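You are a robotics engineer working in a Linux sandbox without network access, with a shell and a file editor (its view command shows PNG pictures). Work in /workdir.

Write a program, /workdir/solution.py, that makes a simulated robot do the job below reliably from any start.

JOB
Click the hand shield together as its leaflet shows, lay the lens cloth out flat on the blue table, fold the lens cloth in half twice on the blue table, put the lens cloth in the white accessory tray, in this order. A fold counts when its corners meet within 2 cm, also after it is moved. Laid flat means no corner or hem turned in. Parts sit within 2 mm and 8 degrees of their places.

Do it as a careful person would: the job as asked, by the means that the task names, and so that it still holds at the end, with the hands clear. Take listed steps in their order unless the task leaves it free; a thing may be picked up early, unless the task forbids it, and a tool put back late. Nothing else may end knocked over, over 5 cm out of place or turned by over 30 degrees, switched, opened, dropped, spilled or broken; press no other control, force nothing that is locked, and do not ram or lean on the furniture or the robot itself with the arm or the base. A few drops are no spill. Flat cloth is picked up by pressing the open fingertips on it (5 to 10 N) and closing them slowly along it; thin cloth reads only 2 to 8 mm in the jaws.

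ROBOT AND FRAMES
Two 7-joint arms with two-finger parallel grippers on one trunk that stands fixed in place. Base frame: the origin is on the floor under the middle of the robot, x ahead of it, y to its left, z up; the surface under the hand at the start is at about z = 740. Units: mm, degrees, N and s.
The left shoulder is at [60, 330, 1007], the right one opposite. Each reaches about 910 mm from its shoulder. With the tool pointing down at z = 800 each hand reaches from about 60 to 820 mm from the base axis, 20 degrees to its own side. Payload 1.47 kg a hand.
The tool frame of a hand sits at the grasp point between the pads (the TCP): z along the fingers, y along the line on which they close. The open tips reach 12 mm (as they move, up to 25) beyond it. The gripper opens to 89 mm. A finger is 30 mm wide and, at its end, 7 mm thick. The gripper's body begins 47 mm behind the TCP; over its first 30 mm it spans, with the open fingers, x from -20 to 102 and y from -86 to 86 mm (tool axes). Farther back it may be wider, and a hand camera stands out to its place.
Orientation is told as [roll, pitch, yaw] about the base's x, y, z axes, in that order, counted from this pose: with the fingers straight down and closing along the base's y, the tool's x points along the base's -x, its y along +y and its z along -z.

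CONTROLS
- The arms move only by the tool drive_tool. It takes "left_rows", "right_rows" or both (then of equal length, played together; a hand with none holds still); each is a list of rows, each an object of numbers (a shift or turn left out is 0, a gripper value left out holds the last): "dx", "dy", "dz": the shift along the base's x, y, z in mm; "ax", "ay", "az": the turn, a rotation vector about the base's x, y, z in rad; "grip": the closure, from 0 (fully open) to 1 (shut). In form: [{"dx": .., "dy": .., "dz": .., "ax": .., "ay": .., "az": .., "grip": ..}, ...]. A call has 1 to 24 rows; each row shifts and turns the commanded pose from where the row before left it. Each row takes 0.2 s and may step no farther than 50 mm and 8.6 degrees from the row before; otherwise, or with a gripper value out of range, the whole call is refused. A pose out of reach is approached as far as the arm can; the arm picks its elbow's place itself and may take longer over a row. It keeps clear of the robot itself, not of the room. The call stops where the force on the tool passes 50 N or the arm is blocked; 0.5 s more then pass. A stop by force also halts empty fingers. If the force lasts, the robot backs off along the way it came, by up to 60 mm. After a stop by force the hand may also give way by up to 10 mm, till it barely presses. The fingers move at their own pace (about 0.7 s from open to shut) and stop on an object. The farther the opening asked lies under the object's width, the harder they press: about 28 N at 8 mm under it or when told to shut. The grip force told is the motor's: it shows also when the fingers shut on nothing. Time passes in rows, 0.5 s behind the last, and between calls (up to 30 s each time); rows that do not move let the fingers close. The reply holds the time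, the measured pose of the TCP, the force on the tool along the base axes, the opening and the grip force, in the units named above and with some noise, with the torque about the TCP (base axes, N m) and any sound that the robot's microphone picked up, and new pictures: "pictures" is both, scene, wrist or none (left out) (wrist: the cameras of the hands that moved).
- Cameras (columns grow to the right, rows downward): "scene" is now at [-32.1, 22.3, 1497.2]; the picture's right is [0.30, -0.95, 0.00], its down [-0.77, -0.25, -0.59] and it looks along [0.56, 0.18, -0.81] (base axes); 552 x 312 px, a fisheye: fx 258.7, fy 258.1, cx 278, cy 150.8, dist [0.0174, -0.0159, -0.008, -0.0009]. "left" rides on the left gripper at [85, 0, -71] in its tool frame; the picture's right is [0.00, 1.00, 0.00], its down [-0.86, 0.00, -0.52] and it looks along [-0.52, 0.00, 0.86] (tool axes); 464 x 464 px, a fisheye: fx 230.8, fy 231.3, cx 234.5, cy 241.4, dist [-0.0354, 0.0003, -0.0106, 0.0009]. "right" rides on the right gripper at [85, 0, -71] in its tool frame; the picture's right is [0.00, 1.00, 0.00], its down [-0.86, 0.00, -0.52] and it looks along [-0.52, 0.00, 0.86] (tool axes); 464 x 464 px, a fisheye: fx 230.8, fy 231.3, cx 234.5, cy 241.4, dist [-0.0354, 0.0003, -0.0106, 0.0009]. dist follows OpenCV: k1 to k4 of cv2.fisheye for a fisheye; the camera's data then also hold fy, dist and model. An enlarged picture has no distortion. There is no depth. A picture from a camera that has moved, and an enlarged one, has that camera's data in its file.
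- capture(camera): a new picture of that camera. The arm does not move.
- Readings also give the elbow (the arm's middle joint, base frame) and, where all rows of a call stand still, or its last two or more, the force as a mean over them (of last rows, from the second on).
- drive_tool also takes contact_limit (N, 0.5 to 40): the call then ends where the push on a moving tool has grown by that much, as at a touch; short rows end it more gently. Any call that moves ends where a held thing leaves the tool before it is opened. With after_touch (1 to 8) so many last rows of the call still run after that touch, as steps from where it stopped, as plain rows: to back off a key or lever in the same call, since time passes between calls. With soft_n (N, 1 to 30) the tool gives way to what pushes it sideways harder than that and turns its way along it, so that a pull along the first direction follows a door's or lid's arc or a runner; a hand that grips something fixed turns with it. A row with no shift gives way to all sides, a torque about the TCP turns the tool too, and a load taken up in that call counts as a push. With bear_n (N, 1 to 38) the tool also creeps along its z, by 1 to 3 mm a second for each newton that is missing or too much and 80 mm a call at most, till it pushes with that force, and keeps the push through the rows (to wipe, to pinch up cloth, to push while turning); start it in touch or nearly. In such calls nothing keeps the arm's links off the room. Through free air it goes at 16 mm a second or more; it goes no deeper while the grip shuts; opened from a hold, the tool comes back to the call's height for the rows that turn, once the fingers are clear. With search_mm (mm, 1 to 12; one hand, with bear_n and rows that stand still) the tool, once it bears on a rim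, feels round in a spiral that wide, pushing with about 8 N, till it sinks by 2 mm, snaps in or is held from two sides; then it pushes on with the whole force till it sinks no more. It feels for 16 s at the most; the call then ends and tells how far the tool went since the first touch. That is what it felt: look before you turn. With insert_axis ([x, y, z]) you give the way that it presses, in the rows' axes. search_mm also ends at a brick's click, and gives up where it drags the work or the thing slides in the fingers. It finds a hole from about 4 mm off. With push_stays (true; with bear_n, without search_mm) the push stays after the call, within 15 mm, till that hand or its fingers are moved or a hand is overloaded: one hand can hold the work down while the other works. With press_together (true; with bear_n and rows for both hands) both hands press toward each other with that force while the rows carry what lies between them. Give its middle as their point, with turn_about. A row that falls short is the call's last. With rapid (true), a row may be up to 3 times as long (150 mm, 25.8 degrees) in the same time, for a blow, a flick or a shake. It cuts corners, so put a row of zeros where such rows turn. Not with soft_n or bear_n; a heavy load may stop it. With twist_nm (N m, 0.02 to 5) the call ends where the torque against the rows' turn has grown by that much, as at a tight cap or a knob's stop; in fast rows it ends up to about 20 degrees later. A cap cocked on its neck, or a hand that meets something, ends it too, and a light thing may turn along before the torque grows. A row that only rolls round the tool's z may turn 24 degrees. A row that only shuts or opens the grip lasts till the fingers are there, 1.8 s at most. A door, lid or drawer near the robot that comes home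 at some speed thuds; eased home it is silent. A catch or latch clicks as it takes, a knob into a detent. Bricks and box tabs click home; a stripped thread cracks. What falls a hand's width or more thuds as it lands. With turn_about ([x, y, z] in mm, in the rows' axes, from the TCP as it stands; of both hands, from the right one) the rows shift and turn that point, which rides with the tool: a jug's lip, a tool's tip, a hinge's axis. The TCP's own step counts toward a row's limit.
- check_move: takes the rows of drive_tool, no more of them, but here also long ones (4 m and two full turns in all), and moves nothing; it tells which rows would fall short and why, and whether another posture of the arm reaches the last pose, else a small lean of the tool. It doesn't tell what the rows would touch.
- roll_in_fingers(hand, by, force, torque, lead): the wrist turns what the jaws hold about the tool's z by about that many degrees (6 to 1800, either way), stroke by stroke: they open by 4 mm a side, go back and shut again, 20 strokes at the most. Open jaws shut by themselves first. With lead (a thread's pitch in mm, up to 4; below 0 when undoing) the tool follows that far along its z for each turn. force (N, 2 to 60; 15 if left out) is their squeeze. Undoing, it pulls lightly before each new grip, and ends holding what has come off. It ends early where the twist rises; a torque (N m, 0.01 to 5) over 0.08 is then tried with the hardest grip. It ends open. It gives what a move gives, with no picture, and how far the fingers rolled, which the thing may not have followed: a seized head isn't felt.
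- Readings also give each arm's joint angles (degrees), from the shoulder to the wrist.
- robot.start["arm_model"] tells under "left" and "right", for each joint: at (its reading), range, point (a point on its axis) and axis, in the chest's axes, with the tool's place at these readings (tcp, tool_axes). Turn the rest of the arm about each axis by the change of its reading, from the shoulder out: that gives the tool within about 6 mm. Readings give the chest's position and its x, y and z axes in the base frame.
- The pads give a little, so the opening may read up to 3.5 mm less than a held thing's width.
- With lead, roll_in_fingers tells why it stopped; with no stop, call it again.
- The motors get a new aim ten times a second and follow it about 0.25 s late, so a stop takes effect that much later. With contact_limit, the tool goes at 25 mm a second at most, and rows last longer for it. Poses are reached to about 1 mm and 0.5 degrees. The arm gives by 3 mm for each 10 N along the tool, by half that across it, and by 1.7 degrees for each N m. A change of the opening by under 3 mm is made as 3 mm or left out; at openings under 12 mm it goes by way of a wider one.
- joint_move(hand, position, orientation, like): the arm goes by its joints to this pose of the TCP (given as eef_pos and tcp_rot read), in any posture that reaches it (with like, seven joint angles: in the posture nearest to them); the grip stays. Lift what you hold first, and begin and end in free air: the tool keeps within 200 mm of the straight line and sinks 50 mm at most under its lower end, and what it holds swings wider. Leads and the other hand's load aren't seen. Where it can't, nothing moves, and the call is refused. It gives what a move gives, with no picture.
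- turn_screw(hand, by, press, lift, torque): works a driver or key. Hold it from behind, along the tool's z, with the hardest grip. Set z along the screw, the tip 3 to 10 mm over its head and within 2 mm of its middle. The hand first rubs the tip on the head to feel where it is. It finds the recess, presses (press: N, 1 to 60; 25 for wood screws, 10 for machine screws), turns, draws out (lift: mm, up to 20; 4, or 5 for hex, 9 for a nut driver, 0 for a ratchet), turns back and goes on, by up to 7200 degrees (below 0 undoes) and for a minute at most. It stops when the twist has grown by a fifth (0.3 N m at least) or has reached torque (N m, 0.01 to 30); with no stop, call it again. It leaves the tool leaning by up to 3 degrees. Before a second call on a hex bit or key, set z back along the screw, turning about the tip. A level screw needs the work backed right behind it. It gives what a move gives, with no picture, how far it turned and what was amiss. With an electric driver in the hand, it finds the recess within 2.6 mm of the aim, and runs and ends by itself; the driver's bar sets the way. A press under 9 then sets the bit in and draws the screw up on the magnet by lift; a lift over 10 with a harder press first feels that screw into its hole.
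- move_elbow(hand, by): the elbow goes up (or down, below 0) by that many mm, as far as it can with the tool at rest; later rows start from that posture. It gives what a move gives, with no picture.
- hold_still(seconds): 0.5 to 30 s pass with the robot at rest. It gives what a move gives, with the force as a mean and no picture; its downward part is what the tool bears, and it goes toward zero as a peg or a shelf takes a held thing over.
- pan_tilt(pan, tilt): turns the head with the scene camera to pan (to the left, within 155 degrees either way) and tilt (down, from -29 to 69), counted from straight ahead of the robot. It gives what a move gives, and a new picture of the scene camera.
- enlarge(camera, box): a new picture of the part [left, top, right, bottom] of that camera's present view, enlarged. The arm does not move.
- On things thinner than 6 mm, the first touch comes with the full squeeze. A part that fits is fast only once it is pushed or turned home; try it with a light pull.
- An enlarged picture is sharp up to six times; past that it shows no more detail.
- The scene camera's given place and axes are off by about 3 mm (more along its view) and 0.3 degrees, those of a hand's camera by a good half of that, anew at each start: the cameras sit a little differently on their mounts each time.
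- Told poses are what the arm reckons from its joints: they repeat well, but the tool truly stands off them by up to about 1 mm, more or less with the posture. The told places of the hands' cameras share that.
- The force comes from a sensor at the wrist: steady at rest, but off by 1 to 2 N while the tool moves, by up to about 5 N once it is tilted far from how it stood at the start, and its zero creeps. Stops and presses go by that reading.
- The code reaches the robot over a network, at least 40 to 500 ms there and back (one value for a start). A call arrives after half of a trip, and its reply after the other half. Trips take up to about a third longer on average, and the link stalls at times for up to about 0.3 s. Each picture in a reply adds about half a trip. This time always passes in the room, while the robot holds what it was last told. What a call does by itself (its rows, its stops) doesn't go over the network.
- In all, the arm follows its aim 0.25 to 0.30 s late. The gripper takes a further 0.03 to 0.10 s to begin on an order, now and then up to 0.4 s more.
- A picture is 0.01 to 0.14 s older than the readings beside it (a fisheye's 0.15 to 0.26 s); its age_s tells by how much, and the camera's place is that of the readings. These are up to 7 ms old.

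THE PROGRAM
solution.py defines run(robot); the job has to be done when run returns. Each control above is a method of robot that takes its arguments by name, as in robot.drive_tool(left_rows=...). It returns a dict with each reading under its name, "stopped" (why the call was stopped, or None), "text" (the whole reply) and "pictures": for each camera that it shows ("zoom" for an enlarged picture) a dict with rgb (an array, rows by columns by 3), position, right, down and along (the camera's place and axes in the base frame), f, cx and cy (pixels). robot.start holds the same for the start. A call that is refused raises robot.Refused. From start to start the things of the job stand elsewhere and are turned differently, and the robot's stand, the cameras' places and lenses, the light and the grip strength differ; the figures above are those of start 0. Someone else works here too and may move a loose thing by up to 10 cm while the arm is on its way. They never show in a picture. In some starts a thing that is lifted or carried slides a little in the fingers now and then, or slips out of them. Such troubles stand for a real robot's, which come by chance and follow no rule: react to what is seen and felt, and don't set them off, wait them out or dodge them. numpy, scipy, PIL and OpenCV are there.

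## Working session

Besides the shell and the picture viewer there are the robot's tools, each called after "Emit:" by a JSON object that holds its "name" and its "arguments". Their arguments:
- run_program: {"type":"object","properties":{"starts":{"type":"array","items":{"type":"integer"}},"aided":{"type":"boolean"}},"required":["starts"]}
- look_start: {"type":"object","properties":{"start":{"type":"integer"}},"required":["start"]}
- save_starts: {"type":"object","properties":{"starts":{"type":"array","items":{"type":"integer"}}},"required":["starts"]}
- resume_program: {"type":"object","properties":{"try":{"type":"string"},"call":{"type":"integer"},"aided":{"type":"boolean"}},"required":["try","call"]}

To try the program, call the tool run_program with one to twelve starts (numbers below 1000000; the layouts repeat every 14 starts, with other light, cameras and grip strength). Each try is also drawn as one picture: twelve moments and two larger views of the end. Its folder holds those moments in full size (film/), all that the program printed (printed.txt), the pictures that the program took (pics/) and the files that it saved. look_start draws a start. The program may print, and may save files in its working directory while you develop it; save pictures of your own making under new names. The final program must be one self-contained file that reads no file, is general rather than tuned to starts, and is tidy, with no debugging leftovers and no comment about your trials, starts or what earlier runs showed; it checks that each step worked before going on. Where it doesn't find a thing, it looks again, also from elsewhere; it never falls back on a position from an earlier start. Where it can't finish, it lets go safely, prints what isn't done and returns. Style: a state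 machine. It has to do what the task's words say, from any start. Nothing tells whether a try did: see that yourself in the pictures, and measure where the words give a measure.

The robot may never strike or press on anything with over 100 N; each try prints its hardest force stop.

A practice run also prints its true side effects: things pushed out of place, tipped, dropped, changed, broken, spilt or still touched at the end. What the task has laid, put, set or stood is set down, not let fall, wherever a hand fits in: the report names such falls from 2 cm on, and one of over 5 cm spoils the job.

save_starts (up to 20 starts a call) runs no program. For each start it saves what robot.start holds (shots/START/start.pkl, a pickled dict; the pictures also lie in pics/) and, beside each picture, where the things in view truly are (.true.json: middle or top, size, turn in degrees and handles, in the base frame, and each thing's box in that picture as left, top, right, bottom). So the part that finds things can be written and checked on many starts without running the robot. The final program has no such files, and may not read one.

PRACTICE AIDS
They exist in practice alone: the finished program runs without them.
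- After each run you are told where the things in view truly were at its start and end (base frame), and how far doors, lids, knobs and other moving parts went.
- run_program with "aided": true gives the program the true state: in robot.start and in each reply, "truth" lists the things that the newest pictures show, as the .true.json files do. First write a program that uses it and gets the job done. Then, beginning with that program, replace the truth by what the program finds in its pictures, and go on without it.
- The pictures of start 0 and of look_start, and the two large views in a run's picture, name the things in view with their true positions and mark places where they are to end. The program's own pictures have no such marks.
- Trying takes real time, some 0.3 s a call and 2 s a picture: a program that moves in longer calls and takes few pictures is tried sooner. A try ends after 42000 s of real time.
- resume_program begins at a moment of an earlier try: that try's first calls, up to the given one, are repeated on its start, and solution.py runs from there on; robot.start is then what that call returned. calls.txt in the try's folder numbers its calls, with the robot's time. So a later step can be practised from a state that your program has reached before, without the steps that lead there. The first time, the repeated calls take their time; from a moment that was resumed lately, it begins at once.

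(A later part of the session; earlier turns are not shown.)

```bash
cd /workdir; cat dev/asm.py
```

```text
# ---------------------------------------------------------------- the hand shield

FLIP = np.diag([1.0, -1.0, -1.0])
BOARD = TABLE + 10
SHELL_FLOOR = BOARD + 3
CLEARANCE = BOARD + 48
HOVER = 5.0


class Part:
    """A part of the shield: the height at which it waits, how it lies in the fingers and where it goes."""

    def __init__(self, model, mount, rest, seat, depth, ahead=0.0, play=(1.9, 3.0), snaps=False):
        self.model, self.mount, self.rest, self.play, self.snaps = model, mount, rest, play, snaps
        self.width = model.size[1] - 0.3
        self.seat = Pose([-ahead, 0, seat])
        self.hold = Pose([-ahead, 0, depth], FLIP)
        self.rim = mount.size[2] + 0.2 - seat


PARTS = (Part(CLEAR, HOLDER, BOARD + 8, 5.5, 20.5),
         Part(FILTER, HOLDER, BOARD + 8, 8.5, 20.5),
         Part(CLEAR, HOLDER, BOARD + 8, 11.5, 20.5),
         Part(RETAINER, HOLDER, BOARD, 15, 27.8, play=(2.8, 4.0), snaps=True),
         Part(GRIP, SOCKET, BOARD, 0, 47, ahead=35, play=(8.0, 8.0), snaps=True))


def raised(pose, by):
    return Pose(pose.origin + by * UP, pose.axes)


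def is_green(pic, pose):
    r, g, b = np.median(colours(pic, square(pose.origin, 12, pose.origin[2])), axis=1)
    return g > 1.25 * max(r, b)


def handy(arm, hands, bias=0.0):
    """Of several poses of the tool, the one for which the wrist turns least."""
    return min(hands, key=lambda hand: abs(wrap(hand.yaw - bearing(hand.origin - arm.model.shoulder) - bias)))


class Shield:
    """Finding the shield's parts and putting them in."""

    def __init__(self, rig):
        self.rig, self.todo = rig, list(PARTS)
        self.middle = self.spot_shell()
        self.arm, self.helper = (rig.left, rig.right) if self.middle[1] > 110 else (rig.right, rig.left)
        self.mounts, self.overview, self.emptied, self.surveys = {}, None, [], 0
        self.found = self.held = None
        self.homes, self.tare, self.fast = {}, 0.0, False

    @property
    def part(self):
        return self.todo[0]

    @property
    def place(self):
        """Where the present part belongs."""
        return self.mounts[self.part.mount] @ self.part.seat

    @property
    def rest(self):
        """The height at which the present part waits, as this arm reckons heights."""
        return self.part.rest + self.mounts[HOLDER].origin[2] - SHELL_FLOOR

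    @property
    def outline(self):
        """The corners of the shell."""
        return self.mounts[SOCKET](SHELL.blocks[0] + [54, 0, 0])

    @property
    def holding(self):
        return self.held is not None and self.arm.holds(self.part.width)

    def spot_shell(self):
        """The middle of the red shell, as the head sees it."""
        for pan in (None, 15, -15, 40):
            if pan is not None:
                for arm in self.rig.arms:
                    arm.park()
                self.rig.robot.pan_tilt(pan=pan, tilt=54)
            plan = Plan(self.rig.capture("scene"), (600, 100), (300, 550), BOARD + 15, 4.0)
            shell = biggest(ndimage.binary_opening(red(plan.rgb) & plan.seen, iterations=2))
            if shell.sum() * plan.step ** 2 > 38000:
                return np.array([plan.x[shell].mean(), plan.y[shell].mean()])
        raise Trouble("the shield's shell is not in sight")

    def survey(self):
        """Look over the board from high up, each time from another place, and find the holder and the socket."""
        offset = ((-50, -85), (-90, -20), (-60, -170), (-130, -90))[self.surveys % 4]
        self.surveys += 1
        axes = tool(180, 8, 0)
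        self.arm.travel(at(self.middle + offset, TABLE + 370) - axes @ CAMERA_IN_TOOL, axes, 70)
        self.overview, self.emptied = self.arm.look(), []
        plan = Plan(self.overview, self.middle, 280, SHELL_FLOOR + SHELL.size[2], 2.0)
        shell = biggest(ndimage.binary_opening(red(plan.rgb), iterations=2))
        if shell.sum() * plan.step ** 2 < 25000:
            self.middle = self.spot_shell()
            raise Trouble("the shield's shell is not where it was")
        corners = oblong(plan, shell)
        self.middle = corners.mean(0)
        yaw = bearing(max(np.diff(corners[:3], axis=0), key=length))
        floor = self.mounts[HOLDER].origin[2] if self.mounts else SHELL_FLOOR
        options = []
        for ahead in (yaw, yaw + 180):
            pose, _ = SHELL.fit(self.overview, level(self.middle, floor, ahead), reaches=(12, 6, 4, 3), front=245)
            options.append({HOLDER: pose.nudged([46, 0, 0, 0, 0, -90 * self.arm.side]), SOCKET: pose.nudged([-54, 0, 0, 0, 0, 0])})
        self.mounts = max(options, key=lambda mounts: sum(model.fit(self.overview, pose, (0, 1), (6, 4, 3))[1]
                                                          for model, pose in mounts.items()))

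    def look_down(self, target, yaw):
        """A picture from 160 mm straight over a point, with the camera toward a bearing."""
        axes = tool(yaw + 180)
        self.arm.travel(target + 160 * UP - axes @ CAMERA_IN_TOOL, axes)
        return self.arm.look()

    def move_mounts(self, model, pose):
        change = pose @ self.mounts[model].inverse()
        self.mounts = {key: change @ mount for key, mount in self.mounts.items()}

    def measure(self, model):
        """Measure the holder or the socket from above, if enough of its rim shows: the picture and that share."""
        guess = self.mounts[model]
        pic = self.look_down(guess(model.size * UP), guess.yaw)
        pose, rim = model.fit(pic, guess, (0, 1, 5) if self.part.snaps else (0, 1, 2, 5))
        if rim > 0.8 and abs(pose.origin[2] - SHELL_FLOOR) < 6:
            self.move_mounts(model, pose)
        return pic, rim

    def candidates(self):
        """Where the overview may show the present part. The first glass may lie on the holder, and then comes first."""
        part, model = self.part, self.part.model
        plan = Plan(self.overview, self.middle + [-40, -70], 340, self.rest + model.size[2], 2.0)
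        allowed = plan.x > self.middle[0] - 330
        for place in self.emptied:
            allowed &= np.hypot(plan.x - place[0], plan.y - place[1]) > 25
        ranked = []
        for guess in model.guesses(plan, allowed, 4):
            pose, share = model.locate(self.overview, guess)
            mistaken = part in PARTS[:3] and is_green(self.overview, pose) != (model is FILTER)
            if share > 0.6 and (not mistaken or length(pose.origin - self.place.origin) < 45):
                middle = on_plane(self.overview, project(self.overview, pose(model.size * UP / 2)), self.rest + model.size[2] / 2)
                distance = length(middle - self.place.origin) * {PARTS[0]: 1, PARTS[2]: -1}.get(part, 0)
                ranked.append((distance / 1500 - share, Pose(pose.origin + middle - pose(model.size * UP / 2), pose.axes)))
        return [pose for _, pose in sorted(ranked, key=lambda item: item[0])]

    def find(self):
        """Look at the candidates from nearby, and measure the one that is the part."""
        part, model = self.part, self.part.model
        if part.mount is SOCKET:
            self.measure(SOCKET)
        for pose in self.candidates():
            centre = pose(model.size * UP / 2)
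            hand = self.grasp(level(centre, self.rest, pose.yaw) if model is not GRIP else pose)
            if max(arm.model.ease(hand) for arm in self.rig.arms) < 0:
                continue
            guesses = [level(centre, self.rest, pose.yaw)]
            if model is not GRIP and length(centre - self.place.origin) < 70:
                rim = self.place.origin[2] + part.rim
                guesses.append(level(on_plane(self.overview, project(self.overview, centre), rim + model.size[2] / 2), rim, pose.yaw))
            pic = self.look_down(centre + ([-60, 0, 10] if model is GRIP else 0), hand.yaw)
            self.found, share = model.locate(pic, *guesses)
            if share > 0.65 and self.is_part(pic, self.found):
                return
        raise Trouble(f"the {model.name} is not in sight")

    def is_part(self, pic, pose):
        """Tell by colour what the outline leaves open: a clear glass has a blue border, and the grip is grey all over."""
        model = self.part.model
        if model is GRIP:
            shade = np.median(colours(pic, pose([[x, 0, 30] for x in range(-45, 46, 10)])), axis=1)
            return shade.max() < min(1.25 * shade.min() + 4, 150)
        if model is CLEAR:
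            edges = model.edges(pic, pose)
            r, g, b = colours(pic, pose(edges[:, 0] - 1.5 * edges[:, 2]))
            return np.percentile((b - np.maximum(r, 0.8 * g)) / (b + 20), 35) > 0.05
        return model is not FILTER or is_green(pic, pose)

    def grasp(self, pose):
        """The tool's pose for taking the part where it lies."""
        turns = (0,) if self.part.model is GRIP and pose.tilt < 45 else (0, 180)
        hands = [pose.nudged([0, 0, 0, 0, 0, yaw]) @ self.part.hold.inverse() for yaw in turns]
        return handy(self.arm, hands, -35 * self.arm.side)

    def take(self, arm, hand, width):
        """Go down over a thing with the tool at this pose and shut the fingers on it."""
        along = hand.axes[:, 2]
        over = hand.origin - 45 * along
        arm.travel(at(over, max(over[2], CLEARANCE + 25)), hand.axes, width + 21)
        self.tare = arm.force[2]
        if arm.feel(hand.origin):
            if length(arm.position - hand.origin) > 9:
                raise Trouble("the fingers came down on something")
            arm.move(arm.aim - 3.5 * along)
        elif not self.part.snaps:
            arm.drive(STILL)
            arm.home_in(hand)
        arm.drive(STILL[:1] + arm.rows(opening=width - (12 if self.part.snaps else 5)))
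        if not arm.holds(width):
            raise Trouble(f"the {self.part.model.name} is not in the fingers")

    def pick(self):
        """Take the part; tells whether it is already over its seat."""
        hand = self.grasp(self.found)
        offset = length(self.found.origin - self.place.origin)
        if offset > 60 or self.arm not in self.homes:
            self.homes[self.arm] = hand
        self.take(self.arm, hand, self.part.width)
        self.held = self.part.hold
        self.emptied.append(self.found.origin)
        return self.part.snaps and offset < 4

    def carry(self, arm, hand):
        """Lift what is held over the shell's walls and bring it above a pose of the tool."""
        height = CLEARANCE + max(self.part.hold.origin[2], 23)
        ways = self.mounts[SOCKET].inverse()([arm.aim, hand.origin])
        if self.part.model is GRIP and ways[:, 0].max() < 10 and np.abs(ways[:, 1]).max() < 60:
            height -= 22  # it passes through the shell's open end
        arm.move(at(arm.aim, max(height, arm.aim[2])), speed=160)
        arm.travel(at(hand.origin, height), hand.axes)

    def put_back(self, arm):
        """Set down what an arm holds where that came from."""
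        hand = self.homes[arm]
        self.carry(arm, hand)
        arm.move(hand.origin + 20 * UP)
        arm.feel(hand.origin - 14 * UP, 2.5)
        self.let_go(arm)

    def let_go(self, arm):
        self.held = None
        arm.drive(arm.rows(opening=arm.opening + 12) + arm.rows(arm.aim - 65 * arm.aim_axes[:, 2]))

    def stand_up(self):
        """The helper lifts the fallen grip by one end and hands it over, to be set down on its foot."""
        arm, helper, lying = self.arm, self.helper, self.found
        side_up = np.sign(lying.axes[2, 1])
        ends = [Pose([x, 13 * side_up, 21], frame(np.array([0, -side_up, 0]), UP * np.sign(x) * side_up)) for x in (-26, 35)]
        lying = Pose(lying([0, 0, 21]), turn(UP, lying.yaw) @ turn([1, 0, 0], 90 * side_up)).nudged([0, 0, -21, 0, 0, 0])
        hand = handy(helper, [lying @ end for end in ends])
        giving = lying.inverse() @ hand
        taking = Pose([-35, 0, 47], FLIP if giving.origin[0] < 0 else DOWN).inverse()
        meetings = [level([430, 40 * arm.side], TABLE + 200, yaw + 90 * (1 + arm.side * side_up))
                    .nudged([0, 0, 0, 45 * side_up, 0, 0]) for yaw in (-25, 25)]
        meeting = max(meetings, key=lambda grip: min(helper.model.ease(grip @ giving), arm.model.ease(grip @ taking)))
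        front = self.mounts[SOCKET].nudged([-116, 0, BOARD - SHELL_FLOOR, 0, 0, 0])
        self.homes = {helper: hand, arm: handy(arm, [front.nudged([0, 0, 0, 0, 0, yaw]) @ taking for yaw in (90, -90)])}
        arm.park()
        self.take(helper, hand, GRIP.size[2] + 2.5)
        helper.move(helper.aim + 90 * UP)
        giving = meeting @ giving
        helper.travel(giving.origin, giving.axes)
        self.take(arm, meeting @ taking, self.part.width)
        helper.drive(helper.rows(opening=72) + helper.rows(helper.aim - 90 * giving.axes[:, 2]))
        helper.park()
        self.put_back(arm)

    def size_up(self):
        """Bring the part over the shell's floor and see how it lies in the fingers; tells whether that will do."""
        arm, part = self.arm, self.part
        self.carry(arm, Pose(self.mounts[SOCKET]([-part.seat.origin[0], 0, 0]), (self.place @ part.hold.inverse()).axes))
        guess = arm.pose @ part.hold
        pic = arm.look(guess(block((15 if part.model is GRIP else -65, 68), (-36, 36), (-5, 15))))
        if part.model is GRIP:
            pose, share = GRIP.fit(pic, guess, (0, 1, 2), (10, 6, 3, 1.5, 1), front=8)
        else:
            pose, share = part.model.fit(pic, guess, (0, 1, 2, 4), (8, 4, 2, 1.5, 1))
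        if share < 0.35:
            return False
        self.held = arm.pose.inverse() @ pose
        slide = part.hold.inverse() @ self.held
        return abs(slide.origin[0]) < part.play[0] and abs(slide.origin[2]) < part.play[1] and slide.tilt < 3

    def line_up(self):
        """Hold the part just over the rim and compare its front end with the mount's in one picture."""
        arm, part = self.arm, self.part
        hover = raised(self.place @ self.held.inverse(), part.rim + HOVER)
        arm.drive(arm.rows(at(hover.origin, arm.aim[2]), hover.axes) + STILL[:1] + arm.rows(hover.origin + 10 * UP))
        if arm.feel(hover.origin):
            raise Trouble(f"the {part.model.name} touched before the rim")
        arm.drive(STILL)
        mount, size = self.mounts[part.mount], part.mount.size
        pic = arm.look(mount(block((size[0] / 2 - 30, size[0] / 2 + 12), (-size[1] / 2 - 9, size[1] / 2 + 9), (0, size[2]))))
        mount, share = part.mount.fit(pic, mount, (0, 1), (4, 2, 1, 0.7), front=10)
        if share < 0.5:
            raise Trouble(f"the {part.mount.name} is not where it was")
        self.move_mounts(part.mount, mount)
        pose, share = part.model.fit(pic, arm.pose @ self.held, (0,), (1.6, 1, 0.7), front=1)
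        if share > 0.5:
            self.held = arm.pose.inverse() @ pose
        if not part.snaps:  # the fingers have as little play in the holder's gaps as the glass has: share it
            self.held = self.held.nudged([-(part.hold.inverse() @ self.held).origin[0] / 2, 0, 0, 0, 0, 0])

    def enter(self):
        """Dip the near side or corner below the rim, slide it against the wall, which centres the light shell, and level."""
        arm, part, place = self.arm, self.part, self.place
        inside = part.mount.size[:2] - 7
        low = np.sign((arm.model.shoulder - place.origin) @ place.axes)[:2] * [part.snaps, 1]
        corner = Pose(at(low * inside / 2, 0) - at(part.seat.origin, 0))
        slope = np.degrees(5 * low / inside)

        def rows(aside, tilt, speed, height=-3.5):
            moved = place.nudged([aside * low[0], aside * low[1], part.rim + height, 0, 0, 0])
            hand = moved @ corner.nudged([0, 0, 0, -tilt * slope[1], tilt * slope[0], 0]) @ corner.inverse() @ self.held.inverse()
            return arm.rows(hand.origin, hand.axes, speed=speed) + STILL[:1]

        free = arm.force, arm.torque
        arm.drive(rows(-1.5, 1, 20, HOVER) + rows(-1.5, 1, 20) + STILL[:1])
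        self.ease_in(*free)
        arm.drive(rows(1.5, 1, 8) + rows(1.2, 0, 6) + STILL[:1])
        self.ease_in(*free)

    def ease_in(self, free_force, free_torque):
        """While an end of the part or a finger bears on the rim, slide lightly away from there and push on."""
        arm, axes = self.arm, self.place.axes
        slides = [1.0, 1.0, 1.4, 1.4, 1.8, 1.8]
        while arm.force[2] - free_force[2] > 2 and self.part.model is not RETAINER:
            if not slides:
                raise Trouble(f"the {self.part.model.name} does not go in")
            force = arm.force - free_force
            torque = arm.torque - free_torque + np.cross(self.held.origin[2] * UP, force)
            slide, relief = slides.pop() * np.sign(torque @ axes[:, 1]), 0.6 * (force[2] - 1) * UP
            arm.drive(arm.rows(arm.aim + relief) + STILL[:1] + arm.rows(arm.aim + slide * axes[:, 0], speed=4) + STILL[:1]
                      + arm.rows(arm.aim - relief, speed=20) + STILL)
            self.held = self.held.nudged([-slide, 0, 0, 0, 0, 0])

    def seat(self):
        """Lower the part to its seat, and press it home if it is one that snaps in."""
        arm, part = self.arm, self.part
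        depth = (self.place @ self.held.inverse()).origin[2]
        for limit in (3.0, 9.0):
            arm.feel(arm.aim - (arm.position[2] - depth + 3) * UP, limit)
            if arm.position[2] < depth + 4.5:
                break
        else:
            raise Trouble(f"the {part.model.name} jams")
        self.fast = part.snaps and self.press()
        if part.snaps and not self.fast:
            raise Trouble(f"the {part.model.name} does not snap in")
        self.let_go(arm)

    def press(self):
        """Push harder step by step until it snaps; failing that sound, try whether a light pull lifts the shell."""
        arm = self.arm
        start, top = arm.position, arm.position[2]
        push = 0.35 * unit(at(arm.model.shoulder - start, 0)) - UP  # the arm gives outward under load
        for force in (20, 29, 35, 40, 43):
            step = 0.62 * (force - arm.force[2]) * push + 0.15 * at(arm.force, 0)
            arm.drive(arm.rows(arm.aim + step, speed=30) + STILL)
            if self.rig.snapped or arm.position[2] < top - 5:
                break
        start = at(start, arm.position[2])
        arm.drive(arm.rows(start, speed=40) + STILL[:1])
        if self.rig.snapped:
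            return True
        arm.drive(arm.rows(start + 6 * UP, speed=20) + 2 * STILL)
        hangs = arm.force[2] < self.tare - 1.7
        arm.feel(start, 2.5)
        return hangs

    def sits(self):
        """Whether the present part is in its place: a glass leaves the rim free, the others have snapped in."""
        model = self.part.model
        pic, rim = self.measure(HOLDER)
        if not self.part.snaps:
            return rim > 0.88 and self.is_part(pic, self.place)
        if not (self.fast or self.rig.snapped):
            return False
        if model is GRIP:
            pic = self.look_down(self.place([0, 55, 30]), self.place.yaw)
        pose, share = model.fit(pic, self.place, reaches=(7, 4, 1.8))
        error = self.place.inverse() @ pose
        if share < 0.35 or length(error.origin) > 8 or abs(error.yaw) > 5:
            return self.rig.snapped
        self.move_mounts(self.part.mount, pose @ self.part.seat.inverse())
        return True

    def check(self):
        """Tick the present part off if it sits."""
        done = self.sits()
        if done:
            self.todo.pop(0)
            self.homes, self.fast, self.rig.snapped = {}, False, False
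        return done
```

```bash
cd /workdir; cat dev/cloth0.py dev/tray.py
```

```text
# ---------------------------------------------------------------- seeing the cloth

SIDE = 300.0


def yellow(rgb):
    r, g, b = shades(rgb)
    return (g - b > 0.16 * g + 4) & (g > 0.7 * r) & (r > 0.95 * g) & ((g - b > 0.36 * g) | (r > 245))


def across(way):
    """A quarter turn to the right."""
    return np.array([way[1], -way[0]])


class Shape:
    """The cloth's outline in a plan."""

    def __init__(self, plan, allowed=True, glare=6.0):
        self.plan = plan
        r, g, b = shades(plan.rgb)
        washed_out = (r - b > -8) & (np.minimum(r, g) > max(205, 0.94 * np.percentile(g, 98))) & (glare > 10)
        sure = biggest(ndimage.binary_opening((yellow(plan.rgb) | washed_out) & plan.seen & allowed, iterations=2))
        pale = (((r - b > 4) & (g > 0.7 * r)) | (np.minimum(r, g) > 248)) & plan.seen & allowed
        self.mask = ndimage.binary_fill_holes(ndimage.binary_dilation(sure, iterations=int(glare / plan.step), mask=pale | sure))
        self.area = self.mask.sum() * plan.step ** 2
        if self.area < 200:
            raise Trouble("the cloth is not in view")
        contours = cv2.findContours(self.mask.astype(np.uint8), cv2.RETR_EXTERNAL, cv2.CHAIN_APPROX_NONE)[0]
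        self.outline = plan.place(max(contours, key=len)[:, 0])
        self.middle = self.centre_of(self.mask)

    def centre_of(self, mask):
        return np.array([self.plan.x[mask].mean(), self.plan.y[mask].mean()])

    def within(self, point, radius):
        return self.mask & (np.hypot(self.plan.x - point[0], self.plan.y - point[1]) < radius)

    def extreme(self, way, near=(0, 0), radius=np.inf):
        """The point of the outline that lies farthest along a way."""
        distance = np.linalg.norm(self.outline - near, axis=1)
        points = self.outline[distance <= max(radius, distance.min() + 10)]
        return points[np.argmax(points @ way)]

    def inward(self, tip):
        return unit(self.centre_of(self.within(tip, 45)) - tip)

    def gap(self, point):
        """How far a point lies outside the cloth."""
        return max(0.0, -cv2.pointPolygonTest(self.outline.astype(np.float32), tuple(map(float, point)), True))

    def rectangle(self):
        """The corners of the rectangle on which the sides lie: near right, near left, far left, far right."""
        slant = wrap(cv2.minAreaRect(self.outline.astype(np.float32))[2], 90)
        for _ in range(3):
            axes = np.array([heading(slant), heading(slant + 90)])
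            local = (self.outline - self.middle) @ axes.T
            ends, turns, weights = np.zeros((2, 2)), [], []
            for k, j in np.ndindex(2, 2):
                along, out = local[:, 1 - k], local[:, k]
                side = (np.abs(along) < 0.7 * np.abs(along).max()) & ((2 * j - 1) * out > 0.5 * ((2 * j - 1) * out).max())
                if side.sum() < 10:
                    raise Trouble("the cloth has no four sides")
                ends[k, j] = np.median(out[side])
                turns.append(np.polyfit(along[side], out[side], 1)[0] * (2 * k - 1))
                weights.append(float(side.sum()) ** 2)
            slant += math.degrees(np.average(turns, weights=weights))
        return np.array([self.middle + [ends[0, i], ends[1, j]] @ axes for i, j in ((0, 0), (0, 1), (1, 1), (1, 0))])

    def misfit(self, corners):
        """How far the cloth stays short of a rectangle's corners and sides, and how far it sticks out of it."""
        sides = [self.gap(a + s * (b - a)) for a, b in zip(corners, np.roll(corners, 1, 0)) for s in np.linspace(0.15, 0.85, 12)]
        out = -min(cv2.pointPolygonTest(corners.astype(np.float32), tuple(map(float, p)), True) for p in self.outline[::3])
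        return max(self.gap(corner) for corner in corners), max(sides), out

    def middles(self, corners):
        """The points of the right and the left side that lie halfway between the near and the far hem."""
        axes = np.array([unit(corners[3] - corners[0]), unit(corners[1] - corners[0])])
        ahead, aside = axes @ (self.outline - corners[0]).T
        depth, width, _ = measures(corners)
        points = []
        for inside in (aside, width - aside):
            lane = np.abs(inside - 30) < 15
            half = (np.median(ahead[lane & (ahead < depth / 2)]) + np.median(ahead[lane & (ahead > depth / 2)])) / 2
            points.append(corners[0] + [half, np.median(aside[(np.abs(ahead - half) < 25) & (inside < 40)])] @ axes)
        return points

    def foothold(self, target, opening, yaw, lean, allowed):
        """The place nearest to the target at which the low edges of both fingertips stand on the cloth."""
        plan = self.plan
        reach = int((opening / 2 + 16) / plan.step)
        grid = np.moveaxis(np.mgrid[-reach:reach + 1, -reach:reach + 1], 0, 2) * plan.step
        ahead, aside = grid @ heading(yaw - 180) * np.sign(lean), grid @ heading(yaw + 90)
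        cost = np.where(self.mask & allowed, np.hypot(plan.x - target[0], plan.y - target[1]), np.inf)
        for finger in (aside - opening / 2, -aside - opening / 2):
            sole = ((ahead >= -2) & (ahead <= 6) & (finger >= -2) & (finger <= 7)).astype(np.float32)
            cover = cv2.filter2D(self.mask.astype(np.float32), -1, sole / sole.sum(), borderType=cv2.BORDER_CONSTANT)
            cost += 90 * np.maximum(0.92 - cover, 0)
        cell = np.unravel_index(cost.argmin(), cost.shape)
        if np.isinf(cost[cell]):
            raise Trouble("the fingertips find no room on the cloth")
        return np.array([plan.x[cell], plan.y[cell]])


def measures(corners):
    """A rectangle's depth, width and slant."""
    return length(corners[3] - corners[0]), length(corners[1] - corners[0]), bearing(corners[3] - corners[0])


def hem_near(pic, point, outward):
    """Where a close picture shows the hem that passes near a point."""
    outs, asides = np.arange(-14, 14, 0.2), np.arange(-16, 17.0)
    spots = at(point, TABLE + 1.5) + outs[:, None, None] * at(outward, 0) + asides[:, None] * at(across(outward), 0)
    r, _, b = (shade.reshape(spots.shape[:2]) for shade in colours(pic, spots.reshape(-1, 3)))
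    fall = -ndimage.gaussian_filter1d(r - b, 2, axis=0, order=1)
    out = np.median(outs[fall.argmax(0)])
    return point + out * outward if np.median(fall.max(0)) > 3 and abs(out) < 9 else point


# ---------------------------------------------------------------- handling cloth

TIP = 25.0
WRIST_REACH = 622.0


def stance(tip, yaw, lean=0.0, toward=0.0):
    """How a hand stands: the middle of its fingertips, its yaw, and its lean as a vector."""
    return np.r_[tip, yaw, lean * heading(toward)]


def shifted(place, dx=0.0, dy=0.0, dz=0.0):
    return place + [dx, dy, dz, 0, 0, 0]


def axes_at(place):
    return tool(place[3], length(place[4:]), bearing(place[4:]))


def azimuth(arm, point):
    return bearing(np.asarray(point[:2]) - arm.model.shoulder[:2])


def wrist_distance(arm, tip, along):
    flange = tip - 272 * along - arm.model.shoulder
    return length(flange - 76 * unit(flange - along * (flange @ along)))


def pose_at(arm, place):
    """The tool's position and axes for a stance, leant outward as far as the reach asks for."""
    best = None
    for extra in range(70):
        axes = axes_at(place + np.r_[0, 0, 0, 0, extra * heading(azimuth(arm, place))])
        distance = wrist_distance(arm, place[:3], axes[:, 2])
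        if best is None or distance < best[0] - 0.3:
            best = distance, axes
        if distance <= WRIST_REACH:
            break
    return place[:3] - TIP * best[1][:, 2], best[1]


def tip_of(arm):
    return arm.aim + TIP * arm.aim_axes[:, 2]


def stance_from(tip, axes, yaw):
    """The stance with these axes, its yaw told within half a turn of this one."""
    lean, toward = math.degrees(math.acos(min(1, -axes[2, 2]))), bearing(axes[:, 2])
    upright = turn(at(heading(toward - 90), 0), -lean) @ axes[:, 0]
    return stance(tip, yaw + wrap(bearing(upright) + 180 - yaw), lean, toward)


def stance_of(arm, yaw=230.0):
    return stance_from(tip_of(arm), arm.aim_axes, yaw)


def footing(arm, contact, yaw, lean):
    """The stance in which the low edge of the fingertips stands on the contact. A positive lean raises the camera."""
    def leant(by):
        return stance(at(contact, TABLE) + 14 * np.sign(by) * tool(yaw, by, yaw - 180)[:, 0], yaw, by, yaw - 180)

    while 0 < lean < 48 and wrist_distance(arm, leant(lean)[:3], axes_at(leant(lean))[:, 2]) > WRIST_REACH - 1:
        lean += 1
    return leant(lean)


def follow(paths, speed=220.0, opening=None, **options):
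    """Take each hand through its stances, the hands in step."""
    plan = {arm: [] for arm in paths}
    last = {arm: stance_of(arm, path[0][3]) for arm, path in paths.items()}
    for goals in zip(*paths.values()):
        legs = {arm: goal - last[arm] for arm, goal in zip(paths, goals)}
        count = max(math.ceil(max(length(leg[:3]) / (0.2 * speed), length(leg[3:]) / 7.8, 1)) for leg in legs.values())
        for share in np.arange(1, count + 1) / count:
            poses = {arm: pose_at(arm, last[arm] + share * leg) for arm, leg in legs.items()}
            parts = max(math.ceil(max(length(position - arm.aim) / 49.5, length(rotvec(axes @ arm.aim_axes.T)) / 0.148, 1))
                        for arm, (position, axes) in poses.items())
            for arm, pose in poses.items():
                plan[arm] += arm.rows(*pose, opening, count=parts)
        last = dict(zip(paths, goals))
    return next(iter(paths)).rig.drive(plan, **options)


def poised(place, opening, height=4.0):
    """The stance that holds the opened fingertips so high over their place; they shorten as they open."""
    short = TIP - np.interp(opening, [0, 28, 51, 63, 75, 88], [24.7, 25.2, 22.9, 20.6, 17.6, 12.6])
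    return shifted(place, *(short * axes_at(place)[:, 2] + height * UP))


def press(arms, force, rows=3 * [{}]):
    """Bear down on the table while the rows play."""
    arms[0].rig.drive({arm: rows for arm in arms}, bear_n=force, insert_axis=[0, 0, -1])


def reaches(arm, point):
    """Whether the hand can stand on a point of the table."""
    place = footing(arm, point, 180 + azimuth(arm, point), 47)
    return wrist_distance(arm, place[:3], axes_at(place)[:, 2]) <= WRIST_REACH + 3


def has_cloth(arm):
    return 0.25 < arm.opening < 20 and arm.reading("grasp_force") > 1


def settle(places, opening):
    """Bring the opened fingertips down to just over their places."""
    follow({arm: [poised(place, opening, 28), poised(place, opening)] for arm, place in places.items()}, opening=opening)


def shut(arms):
    arms[0].rig.drive({arm: [{"grip": 1.0}, {}] for arm in arms})


def pinch(places, opening, firmly=False):
    """Press the open fingertips on the cloth, close them along it and lift a little: the hands that have got too little."""
    arms = list(places)
    settle(places, opening)
    press(arms, 8)
    with suppress(Slip):
        shut(arms)
        weak = [arm for arm in arms if arm.opening > 0.25 and arm.reading("grasp_force") < 6]
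        if firmly and weak:
            shut(weak)
        arms[0].rig.drive({arm: arm.rows(arm.aim + 12 * UP, count=2) for arm in arms})
    for arm in arms:
        arm.sync()
    return [arm for arm in arms if arm.opening < 1.2]


def rub(arm, place, opening, shift, spin=0.0):
    """Press lightly on the cloth with open fingers, and move what they stand on."""
    follow({arm: [shifted(place, dz=60)]}, opening=opening)
    settle({arm: place}, opening)
    press([arm], 3)
    press([arm], 3, arm.rows(arm.aim + at(shift, 0), turn(UP, spin) @ arm.aim_axes, speed=90 if length(shift) > 20 else 25) + STILL[:1])
    arm.move(arm.aim + 35 * UP)


def let_go(arms, opening=26.0):
    """Open a little, draw the fingers off along themselves and rise."""
    arms[0].rig.drive({arm: arm.rows(opening=opening) + [{}] + arm.rows(arm.aim - 30 * arm.aim_axes[:, 2], speed=80)
                       + arm.rows(arm.aim + 40 * UP) for arm in arms})


def look_over(arm, point, height):
    """Hold the hand's camera high over a point."""
    for lean in (6, 12, 20, 28, 36):
        axes = tool(180, lean, 0)
        position = at(point, TABLE + height) - axes @ CAMERA_IN_TOOL + [0.7 * height * math.tan(math.radians(8 - lean)), 0, 0]
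        if wrist_distance(arm, position + TIP * axes[:, 2], axes[:, 2]) <= WRIST_REACH:
            break
    arm.travel(position, axes)
    return arm.look()


# ---------------------------------------------------------------- the tray and the free part of the table

def unblue(rgb):
    r, _, b = shades(rgb)
    return np.minimum(r - b, 0)


def blue(rgb):
    r, g, b = shades(rgb)
    return (b > 1.25 * r + 4) & (b > g)


def white(rgb):
    high, low = shades(rgb).max(0), shades(rgb).min(0)
    return (high - low < 0.2 * high) & (high > 90)


TRAY = Model("white tray", unblue, [slab(220, 220, 0, 30)])


class Zone:
    """The free part of the table: u counts from a finger's width inside its front edge, v from the left edge of the board."""

    def __init__(self, arm, shell):
        guess = shell.mean(0)[:2] + [-234, 114]
        for offset in ((140, 170), (110, 110), (150, 240)):
            plan = Plan(look_over(arm, guess + offset, 350), guess + [130, 120], 250, TABLE, 2.0)
            free = biggest(ndimage.binary_opening((blue(plan.rgb) | yellow(plan.rgb)) & plan.seen, iterations=2))
            if free.sum() * plan.step ** 2 > 70000:
                front = np.median(plan.x[free.argmax(0), 0][free.sum(0) > 100])
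                beside = free.any(1) & (np.abs(plan.x[:, 0] - front - 200) < 140)
                edge_y = np.percentile(plan.y[0, free.argmax(1)][beside], 60)
                self.origin = np.array([front + 7, max(edge_y - 2, shell[:, 1].max() + 5)])
                if length(self.origin - guess) < 130:
                    return
        raise Trouble("the free part of the table is not in sight")

    def __call__(self, u, v, height=None):
        return self.origin + [u, v] if height is None else at(self.origin + [u, v], TABLE + height)


class Tray:
    """The tray stands close to the cloth, so it is slid aside by its rim while the cloth is spread."""

    def __init__(self, rig, zone):
        self.arm, self.zone = rig.left, zone
        self.home = self.pose = None
        self.aside = level(zone(130, 512), TABLE, 0)

    def find(self):
        """Measure where the tray stands, and give the picture."""
        guess = self.zone(190, 440) if self.pose is None else self.pose.origin[:2]
        for offset in ((0, -40), (-40, 40), (20, -130)):
            pic = look_over(self.arm, guess + offset, 330)
            plan = Plan(pic, self.zone(230, 450), (228, 260), TABLE + 22, 2.0)
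            off_leaflet = (plan.x < self.zone(375, 0)[0]) | (plan.y > self.zone(0, 330)[1])
            mask = biggest(ndimage.binary_opening(white(plan.rgb) & plan.seen & off_leaflet))
            if hull(mask).sum() * plan.step ** 2 > 30000:
                corners = oblong(plan, mask)
                rough = level(corners.mean(0), TABLE, wrap(bearing(corners[1] - corners[0]), 90))
                pose, share = TRAY.fit(pic, rough, reaches=(14, 8, 6))
                if share > 0.6:
                    self.pose = pose
                    return pic
        raise Trouble("the tray is not in sight")

    def stands_at(self, goal):
        return length(self.pose.origin - goal.origin) < 12 and abs(wrap(self.pose.yaw - goal.yaw, 90)) < 7

    def slide_to(self, goal):
        """Take the tray by its right rim and slide it until it is seen to stand at the goal."""
        arm = self.arm
        for _ in range(4):
            self.find()
            if self.stands_at(goal):
                self.home = self.home or self.pose
                return
            grasp, release = (Pose(pose([0, -107.5, 38]), tool(pose.yaw + 180)) for pose in (self.pose, goal))
            arm.travel(grasp.origin + 90 * UP, grasp.axes, 36)
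            arm.move(grasp.origin + 32 * UP)
            if not arm.feel(grasp.origin, 6.0):
                arm.move(opening=0)
            if 1.5 < arm.opening < 15:
                self.home = self.home or self.pose
                arm.move(release.origin, release.axes, speed=120)
                self.pose = goal
            arm.drive(arm.rows(opening=30) + arm.rows(arm.aim + 85 * UP))
        raise Trouble("the tray does not slide to its place")

    def distance(self, points):
        """How far points lie outside the tray's rim, or inside it if below zero."""
        return np.abs((points - self.pose.origin[:2]) @ self.pose.axes[:2, :2]).max(-1) - TRAY.size[0] / 2
```

```bash
cd /workdir; cat dev/cloth.py
```

```text
# ---------------------------------------------------------------- the lens cloth

class Cloth:
    """Spreading the lens cloth, folding it and drawing it into the tray."""

    def __init__(self, rig, zone, tray):
        self.rig, self.zone, self.tray, self.left, self.right = rig, zone, tray, rig.left, rig.right
        self.outward = azimuth(self.right, zone(60, 60))
        self.shape, self.corners, self.slack = None, None, 0

    # ---- looking

    def clear_right(self):
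        """Take the right hand out of the picture and out of the left arm's way."""
        now, zone = stance_of(self.right), self.zone
        if now[1] > zone(0, -200)[1] or now[2] < TABLE + 200:
            follow({self.right: [shifted(now, dy=-25, dz=max(0, TABLE + 115 - now[2])), stance(zone(10, -150, 150), now[3], 15, 90)]})
            self.right.travel(*pose_at(self.right, stance(zone(10, -230, 250), 225)))

    def survey(self):
        """Find the cloth's outline from high up, and the rectangle that it fills, if there is one."""
        for u, v in ((170, 195), (130, 420), (120, 60)):
            plan = Plan(look_over(self.left, self.zone(u, v), 350), self.zone(u, v), 235, TABLE + 2)
            with suppress(Trouble):
                self.shape = Shape(plan, (plan.y > self.zone(0, -25)[1]) & (plan.x > self.zone(-25, 0)[0]))
                if self.shape.area > 5000:
                    break
        else:
            raise Trouble("the cloth is not in sight")
        self.corners = None
        with suppress(Trouble):
            corners = self.shape.rectangle()
            if abs(self.shape.area / np.prod(measures(corners)[:2]) - 1) < 0.13:
                self.corners = corners

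    def see(self, arm, point, half):
        """The cloth round a point, as this hand's camera shows it from nearby."""
        arm.drive(STILL[:1])
        close = half < 80
        plan = Plan(arm.look(square(point, half, TABLE) if close else None), point, half + 10, TABLE + 2, 0.5 if close else 1.0)
        free = (plan.y > self.zone(0, 3)[1]) & (plan.x > self.zone(-12, 0)[0]) & (self.tray.distance(np.dstack([plan.x, plan.y])) > 0)
        return Shape(plan, free if close else plan.y > self.zone(0, 3)[1], 20 if close else 6)

    def fills(self, depths, widths, slack):
        """Whether the cloth fills a rectangle with sides in these ranges."""
        if self.corners is None:
            return False
        depth, width, _ = measures(self.corners)
        return depths[0] <= depth <= depths[1] and widths[0] <= width <= widths[1] and np.less(self.shape.misfit(self.corners), slack).all()

    @property
    def overhangs(self):
        return self.shape.outline[:, 0].min() < self.zone(-3, 0)[0]

    @property
    def spread_out(self):
        return self.shape.area > 0.5 * SIDE ** 2 and self.fills((170, 320), (215, 320), 50)

    @property
    def flat(self):
        slack = self.slack
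        return self.fills((293 - slack, 305), (288 - slack, 303), (9 + slack, 7 + slack / 2, 7 + slack / 2)) and not self.overhangs

    @property
    def halved(self):
        return self.fills((289, 304), (140, 154), (14, 10, 10))

    @property
    def quartered(self):
        return self.fills((135, 172), (135, 172), 22)

    @property
    def side_turned_in(self):
        return not self.fills((225, 320), (280, 308), (30, 20, 20))

    @property
    def placed(self):
        """Whether the spread cloth lies where both hands can work on it."""
        corners = self.corners
        grasp = (corners[0] + corners[3]) / 2 + [0, 14] if self.flat else corners[0] + 16
        return (not self.overhangs and reaches(self.right, grasp) and abs(measures(corners)[2]) < 18
                and (corners > self.zone(0, 12)).all() and (corners < self.zone(350, 385)).all())

    @property
    def stowed(self):
        pic = self.tray.find()
        self.shape = Shape(Plan(pic, self.tray.pose.origin, 200, TABLE + 8), glare=2)
        self.corners = self.shape.rectangle()
        return self.quartered and self.tray.distance(self.shape.outline).max() < 0

    # ---- holding

    @property
    def span(self):
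        return length(tip_of(self.left) - tip_of(self.right))

    def check_hold(self, arms):
        if not all(map(has_cloth, arms)):
            raise Slip("the cloth has slipped from the fingers")

    def both(self, pairs, speed=220.0):
        """Take the right and the left hand through pairs of stances."""
        follow({self.right: [pair[0] for pair in pairs], self.left: [pair[1] for pair in pairs]}, speed)

    def lifted(self, by):
        return [shifted(stance_of(arm), dz=by) for arm in (self.right, self.left)]

    def foothold(self, arm, shape, target, opening, yaw, lean):
        """The stance for a pinch near a target, with the fingers clear of the front edge, the board and the tray."""
        places = np.dstack([shape.plan.x, shape.plan.y])
        soles = np.array([places + side * (opening / 2 + 8) * heading(yaw + 90) for side in (-1, 0, 1)])
        soles = np.concatenate([soles, soles + 30 * np.sign(lean) * heading(yaw - 180)])
        rim = self.tray.distance(soles)
        room = (soles[:3, ..., 0].min(0) > self.zone(4, 0)[0]) & (soles[..., 1].min(0) > self.zone(0, 11)[1])
        room &= (rim.min(0) > 10) | (rim.max(0) < -14)
        return footing(arm, shape.foothold(target, opening, yaw, lean, room), yaw, lean)

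    def take_corners(self, goals):
        """Pinch corners after a closer look. Goals tell for each hand the corner, the way into the cloth, its yaw and its lean."""
        for opening in (41, 48, 56):
            follow({arm: [shifted(footing(arm, tip + 25 * inward, yaw, lean), dz=95)] for arm, (tip, inward, yaw, lean) in goals.items()},
                   opening=opening)
            places = {}
            for arm, (tip, inward, yaw, lean) in goals.items():
                shape = self.see(arm, tip + 15 * inward, 60)
                tip = shape.extreme(-inward, tip, 40)
                places[arm], goals[arm] = self.foothold(arm, shape, tip, opening, yaw, lean), (tip, shape.inward(tip), yaw, lean)
            goals = {arm: goals[arm] for arm in pinch(places, opening, firmly=True)}
            if not goals:
                return
        raise Trouble("the fingers have not caught the corner")

    def corner(self, way):
        """The outline's corner toward a bearing, and the way into the cloth from there."""
        tip = self.shape.extreme(heading(way))
        return tip, self.shape.inward(tip)

    def set_down(self):
        """Bring what the hands hold over the table, let go of it and take the right hand away."""
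        held = {arm: stance_of(arm) for arm in self.rig.arms if has_cloth(arm)}
        if held:
            ahead = max(0, self.zone(270, 0)[0] - max(place[0] for place in held.values()))
            follow({arm: [shifted(place, dz=max(0, TABLE + 50 - place[2])), shifted(place, ahead, dz=TABLE + 48 - place[2])]
                    for arm, place in held.items()}, 170)
        low = [arm for arm in self.rig.arms if tip_of(arm)[2] < TABLE + 80]
        if low:
            let_go(low, 45)
        self.clear_right()

    # ---- spreading

    def pair(self, u, v, height, span, lean, yaws=(0, 180)):
        """The stances of the two hands with a hem between them along the front edge."""
        lean = min(lean, np.interp(self.zone.origin[0], [325, 365], [45, 27]))  # close to the trunk, it keeps the arms apart
        return (stance(self.zone(u, v, height), 180 + self.outward + yaws[0], lean, self.outward),
                stance(self.zone(u, v + span, height), yaws[1]))

    def stretch(self):
        """Move the left hand away from the right until the hem between them is taut."""
        left = self.left
        self.check_hold(self.rig.arms)
        taut = left.move(left.aim + [0, max(262 - self.span, 1), 0], speed=60, contact_limit=3.0)["stopped"]
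        return self.span - (6 if taut else 0)

    def comb(self, taut=True, yaws=(0, 180), far=290):
        """Hang the cloth beyond the front edge and draw it over that edge, which opens what is turned in."""
        span = np.clip(self.span - 8, 175, 255 if taut else 320)
        self.both([self.pair(20, 55, 290, span, 42, yaws), self.pair(-48, 55, 285, span, 45, yaws)])
        span = self.stretch() if taut else span
        self.both([self.pair(*step, span, lean, yaws) for *step, lean in ((-48, 50, 100, 42), (0, 45, 58, 30), (far, 40, 48, 25))], 170)
        self.check_hold(self.rig.arms)
        return span

    def loose_end(self, other, toward):
        """The stance for a pinch at the cloth's outermost end, at the one across from it, or at the one toward a bearing."""
        shape, zone = self.shape, self.zone
        out = shape.outline - shape.middle
        reach = np.linalg.norm(out, axis=1) - np.maximum(shape.outline[:, 0] - zone(275, 0)[0], 0)
        if other:
            reach[out @ out[reach.argmax()] > 0] = 0
        tip = shape.outline[reach.argmax()] if toward is None else shape.extreme(heading(toward))
        if shape.area > 0.57 * SIDE ** 2:  # held at a corner, it would hang with two corners together
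            tip = shape.extreme(across(unit(shape.middle - tip)), tip, 85)
        places = [self.foothold(self.left, shape, tip, 42, yaw, lean) for yaw in range(120, 300, 30) for lean in (8, -8)]
        return min(places, key=lambda place: length(place[:2] - tip) + max(0, place[0] + 105 * heading(place[3] - 180)[0] - zone(370, 0)[0]))

    def trail(self, other, toward):
        """Lift the cloth by a loose end and draw it over the front edge, so that a corner comes last."""
        left, zone, place = self.left, self.zone, self.loose_end(other, toward)
        follow({left: [shifted(place, dz=110)]}, opening=42)
        if pinch({left: place}, 42, firmly=True):
            raise Trouble("the fingers have not caught the cloth")
        follow({left: [shifted(place, dz=220)] + [stance(zone(*step), 180) for step in (
            (0, 70, 400), (-60, 30, 380), (-60, 25, 140), (0, 25, 60), (195, 90, 60))]})
        self.check_hold([left])

    def take_tail(self):
        """Draw the trailing cloth on until its last corner lies on the table, and take that with the right hand."""
        left, right, zone = self.left, self.right, self.zone
        follow({right: [stance(zone(*step), 180 + self.outward, 35, self.outward) for step in ((-10, -100, 150), (0, 15, 115))]}, opening=45)
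        for _ in range(7):
            shape = self.see(right, zone(80, 95), 120)
            tip = shape.outline[np.argmax(np.linalg.norm(shape.outline - tip_of(left)[:2], axis=1))]
            short = shape.outline[:, 0].min() < zone(14, 0)[0]
            if not short and tip[1] > zone(0, 30)[1]:
                break
            step = at(28 * heading(25 if short else 70), 36 if short else 0)
            follow({left: [shifted(stance_of(left), *step)]}, 120)
        self.check_hold([left])
        distance, height = length(tip - tip_of(left)[:2]), tip_of(left)[2] - TABLE
        if distance < 145 or distance + 0.75 * height < 235 or not reaches(right, tip + 18 * shape.inward(tip)):
            raise Trouble("no corner trails within reach")
        self.take_corners({right: (tip, shape.inward(tip), 180 + self.outward, 25)})
        if right.opening > 2.65:
            raise Trouble("more than one corner trails")

    def take_next_corner(self):
        """Comb the cloth out, and change the left hand over to the corner that then trails."""
        self.both([self.lifted(50)])
        self.comb(taut=False)
        let_go([self.left], 45)
        self.survey()
        tip, inward = self.corner(-165)
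        distance = length(tip - tip_of(self.right)[:2])
        if distance < 135:
            raise Trouble("the cloth is still doubled")
        if distance < 195:
            follow({self.right: [shifted(stance_of(self.right), dy=-10, dz=85)]})
        self.take_corners({self.left: (tip, inward, 180 + np.clip(bearing(inward), -60 if distance > 195 else 0, 45), 12)})
        follow({self.left: [shifted(stance_of(self.left), dy=max(0, 200 - distance), dz=30)]})

    def spread(self):
        """Comb the cloth out from two neighbouring corners and leave it on the table."""
        self.both([self.lifted(50)])
        self.comb()
        self.set_down()

    def lay_back(self, dab):
        """Lift the cloth by its near corners, lay it toward the robot and let them hang over the front edge.

        With dab, the far hem is first laid down the other way round, which opens it where it is turned under.
        """
        slant, yaws = measures(self.corners)[2], (0, 135)
        self.take_corners({self.right: (*self.corner(slant - 135), 180 + self.outward, 20), self.left: (*self.corner(slant + 135), 135, 12)})
        span = self.span - 4
        self.both([self.lifted(40)])
        self.both([self.pair(150, 48, 220, span, 25, yaws), self.pair(235, 48, 315, span, 25, yaws)])
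        span = self.stretch()
        if dab:
            self.both([self.pair(*step, span, 25, yaws) for step in ((90, 48, 310), (140, 48, 270), (250, 48, 140))], 150)
            self.rig.drive({self.left: STILL * 4})
        self.both([self.pair(275, 48, 315, span, 25, yaws)])
        self.both([self.pair(*step, span, lean, yaws) for *step, lean in ((220, 48, 280, 25), (0, 52, 58, 33), (-48, 52, 14, 38))], 150)
        self.rig.drive({arm: arm.rows(opening=45) + STILL[:1] + arm.rows(arm.aim + [-8, 0, 90]) for arm in self.rig.arms})
        self.clear_right()

    def turn_round(self):
        """Lift the cloth by its right side and comb it out from there, which turns it by a quarter."""
        slant = measures(self.corners)[2]
        self.take_corners({self.right: (*self.corner(slant - 135), 170 + self.outward, 20), self.left: (*self.corner(slant - 45), 135, 12)})
        span = self.span - 12
        right = stance(self.zone(30, 50, 250), 190 + self.outward, 40, self.outward)
        self.both([self.lifted(120), (right, stance(right[:3] + at(span * heading(45), 0), 180))])
        self.comb(yaws=(15, 225), far=285)
        self.set_down()

    def slide(self):
        """Slide the spread cloth to the middle of the zone, drawing it on the line that also turns it straight."""
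        depth, width, slant = measures(self.corners)
        axes, centre = np.array([heading(slant), heading(slant + 90)]), self.corners.mean(0)
        hidden = max(0, SIDE - 6 - depth) if self.overhangs else 0
        shift = self.zone(22 + depth / 2 + hidden, 36 + width / 2) - centre
        moment = -math.radians(slant) * (0.38 * SIDE) ** 2
        if length(shift) < abs(moment) / 190:
            shift = abs(moment) / 190 * unit(shift + [10, 0])
        line = centre + np.clip(moment / length(shift), -95, 95) * across(unit(shift)) + np.arange(200.0)[:, None] * unit(shift)
        beyond = np.maximum(np.abs((line - centre) @ axes.T) - [depth / 2 - 28, width / 2 - 50], 0).sum(1)
        contact = line[np.flatnonzero(beyond <= beyond.min())[-1]]
        contact = np.maximum(contact, self.zone(22, 60))
        rub(self.left, stance(at(contact, TABLE), 180 + slant), 70, shift + math.radians(slant) * across(contact - centre), -slant)

    # ---- folding

    def crease(self, grip, u, v, height, way=90.0, pitch=90.0, roll=0.0):
        """The stances of the two hands that hold a crease from this point of the zone along a bearing."""
        span, pitches = grip
        return [stance_from(at(self.zone(u, v) + far * heading(way), TABLE + height + 14 * math.sin(math.radians(abs(lean)))),
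                            turn(at(heading(way), 0), roll) @ tool(way + 180, lean, way), way + 180)
                for far, lean in ((0, min(pitch, pitches[0])), (span, pitches[1]))]

    def hang(self, way, v):
        """Lift the crease and draw the two halves over the front edge. Tells the hands' distance and their leans."""
        held = self.lifted(0)
        grip = length(held[1][:2] - held[0][:2]) - 2, [place[4:] @ heading(way) for place in held]
        self.both([self.lifted(135), self.crease(grip, 60, v, 160), self.crease(grip, -48, v, 155)], 140)
        self.check_hold(self.rig.arms)
        self.both([self.crease(grip, -48, v, 85), self.crease(grip, 15, v, 68)], 110)
        return grip

    def fold_once(self):
        """Lift the cloth by both ends of its middle line, lay the halves on each other and swing them round to the board."""
        right, left = self.right, self.left
        a, b = self.shape.middles(self.corners)
        line, way = unit(b - a), bearing(b - a)
        places = {right: footing(right, a + 14 * line, way + 180, 30), left: footing(left, b - 8 * line, way + 180, -12)}
        follow({arm: [shifted(place, dz=110)] for arm, place in places.items()})
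        if pinch(places, 40):
            raise Trouble("the fingers have not caught the cloth")
        grip = self.hang(way, 95)
        self.both([self.crease(grip, *step) for step in (
            (55, 95, 45, 84), (70, 95, 28, 70), (72, 95, 20, 55, 40), (68, 90, 16, 42, 36, 10),
            (60, 83, 14, 30, 30, 18), (50, 68, 12, 17, 20, 22), (42, 48, 10, 7, 12, 22))], 130)
        let_go(self.rig.arms)
        self.clear_right()

    def fold_again(self):
        """The same with the strip, which is laid straight ahead. Only at the very hem do the fingers catch both layers."""
        right, left = self.right, self.left
        a, b = self.shape.middles(self.corners)
        line, way = unit(b - a), bearing(b - a)
        place, over = footing(right, a + max(14, self.zone(0, 60)[1] - a[1]) * line, way + 180, 47), footing(left, b, way + 180, 3)
        follow({right: 2 * [shifted(place, dz=110)], left: [shifted(over, dz=130), shifted(over, dz=30)]}, opening=40)
        left.drive(STILL[:1])
        hem = hem_near(left.look(square(b, 30, TABLE)), b, line)
        if pinch({right: place, left: footing(left, hem - 5 * line, way + 180, -12)}, 40):
            raise Trouble("the fingers have not caught the cloth")
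        grip = self.hang(way, 55)
        self.both([self.crease(grip, 130, 55, 26), self.crease(grip, 178, 55, 11)], 110)
        let_go(self.rig.arms)
        self.clear_right()

    def stow(self, inset=27, opening=46):
        """Draw the folded cloth by its closed corner, which ties all layers, round to the tray and in along its diagonal."""
        left, zone, tray = self.left, self.zone, self.tray.pose
        way = bearing(self.corners[3] - self.corners[1])
        place = footing(left, self.corners[3] - inset * heading(way), way + 180, -6)
        left.travel(*pose_at(left, shifted(place, dz=90)))
        if pinch({left: place}, opening):
            raise Trouble("the fingers have not caught the cloth")
        entry = heading(tray.yaw + 135)
        start, end = place[:2], tray.origin[:2] + (85 - inset) * entry
        knots = np.array([start, start + 95 * heading(way + 50), zone(305, 150), zone(305, 290), end - 250 * entry, end])
        points = interpolate.BSpline([0, 0, 0, 0, 0.35, 0.6, 1, 1, 1, 1], knots, 3)(np.linspace(0, 1, 33))
        path = []
        for before, point in zip(points, points[1:]):
            way += math.degrees(length(point - before) / 121 * math.sin(math.radians(bearing(point - before) - way)))
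            height = np.interp(length(point - end), [0, 110, 190, 260, 330], [18, 36, 50, 50, 24])
            path.append(stance(at(point, TABLE + height), way + 180, 6, way + 180))
        follow({left: path}, 160)
        self.check_hold([left])
        press([left], 3, [{}, {}, {"grip": grip_for(50)}, {}])
        left.move(left.aim + 80 * UP)
```

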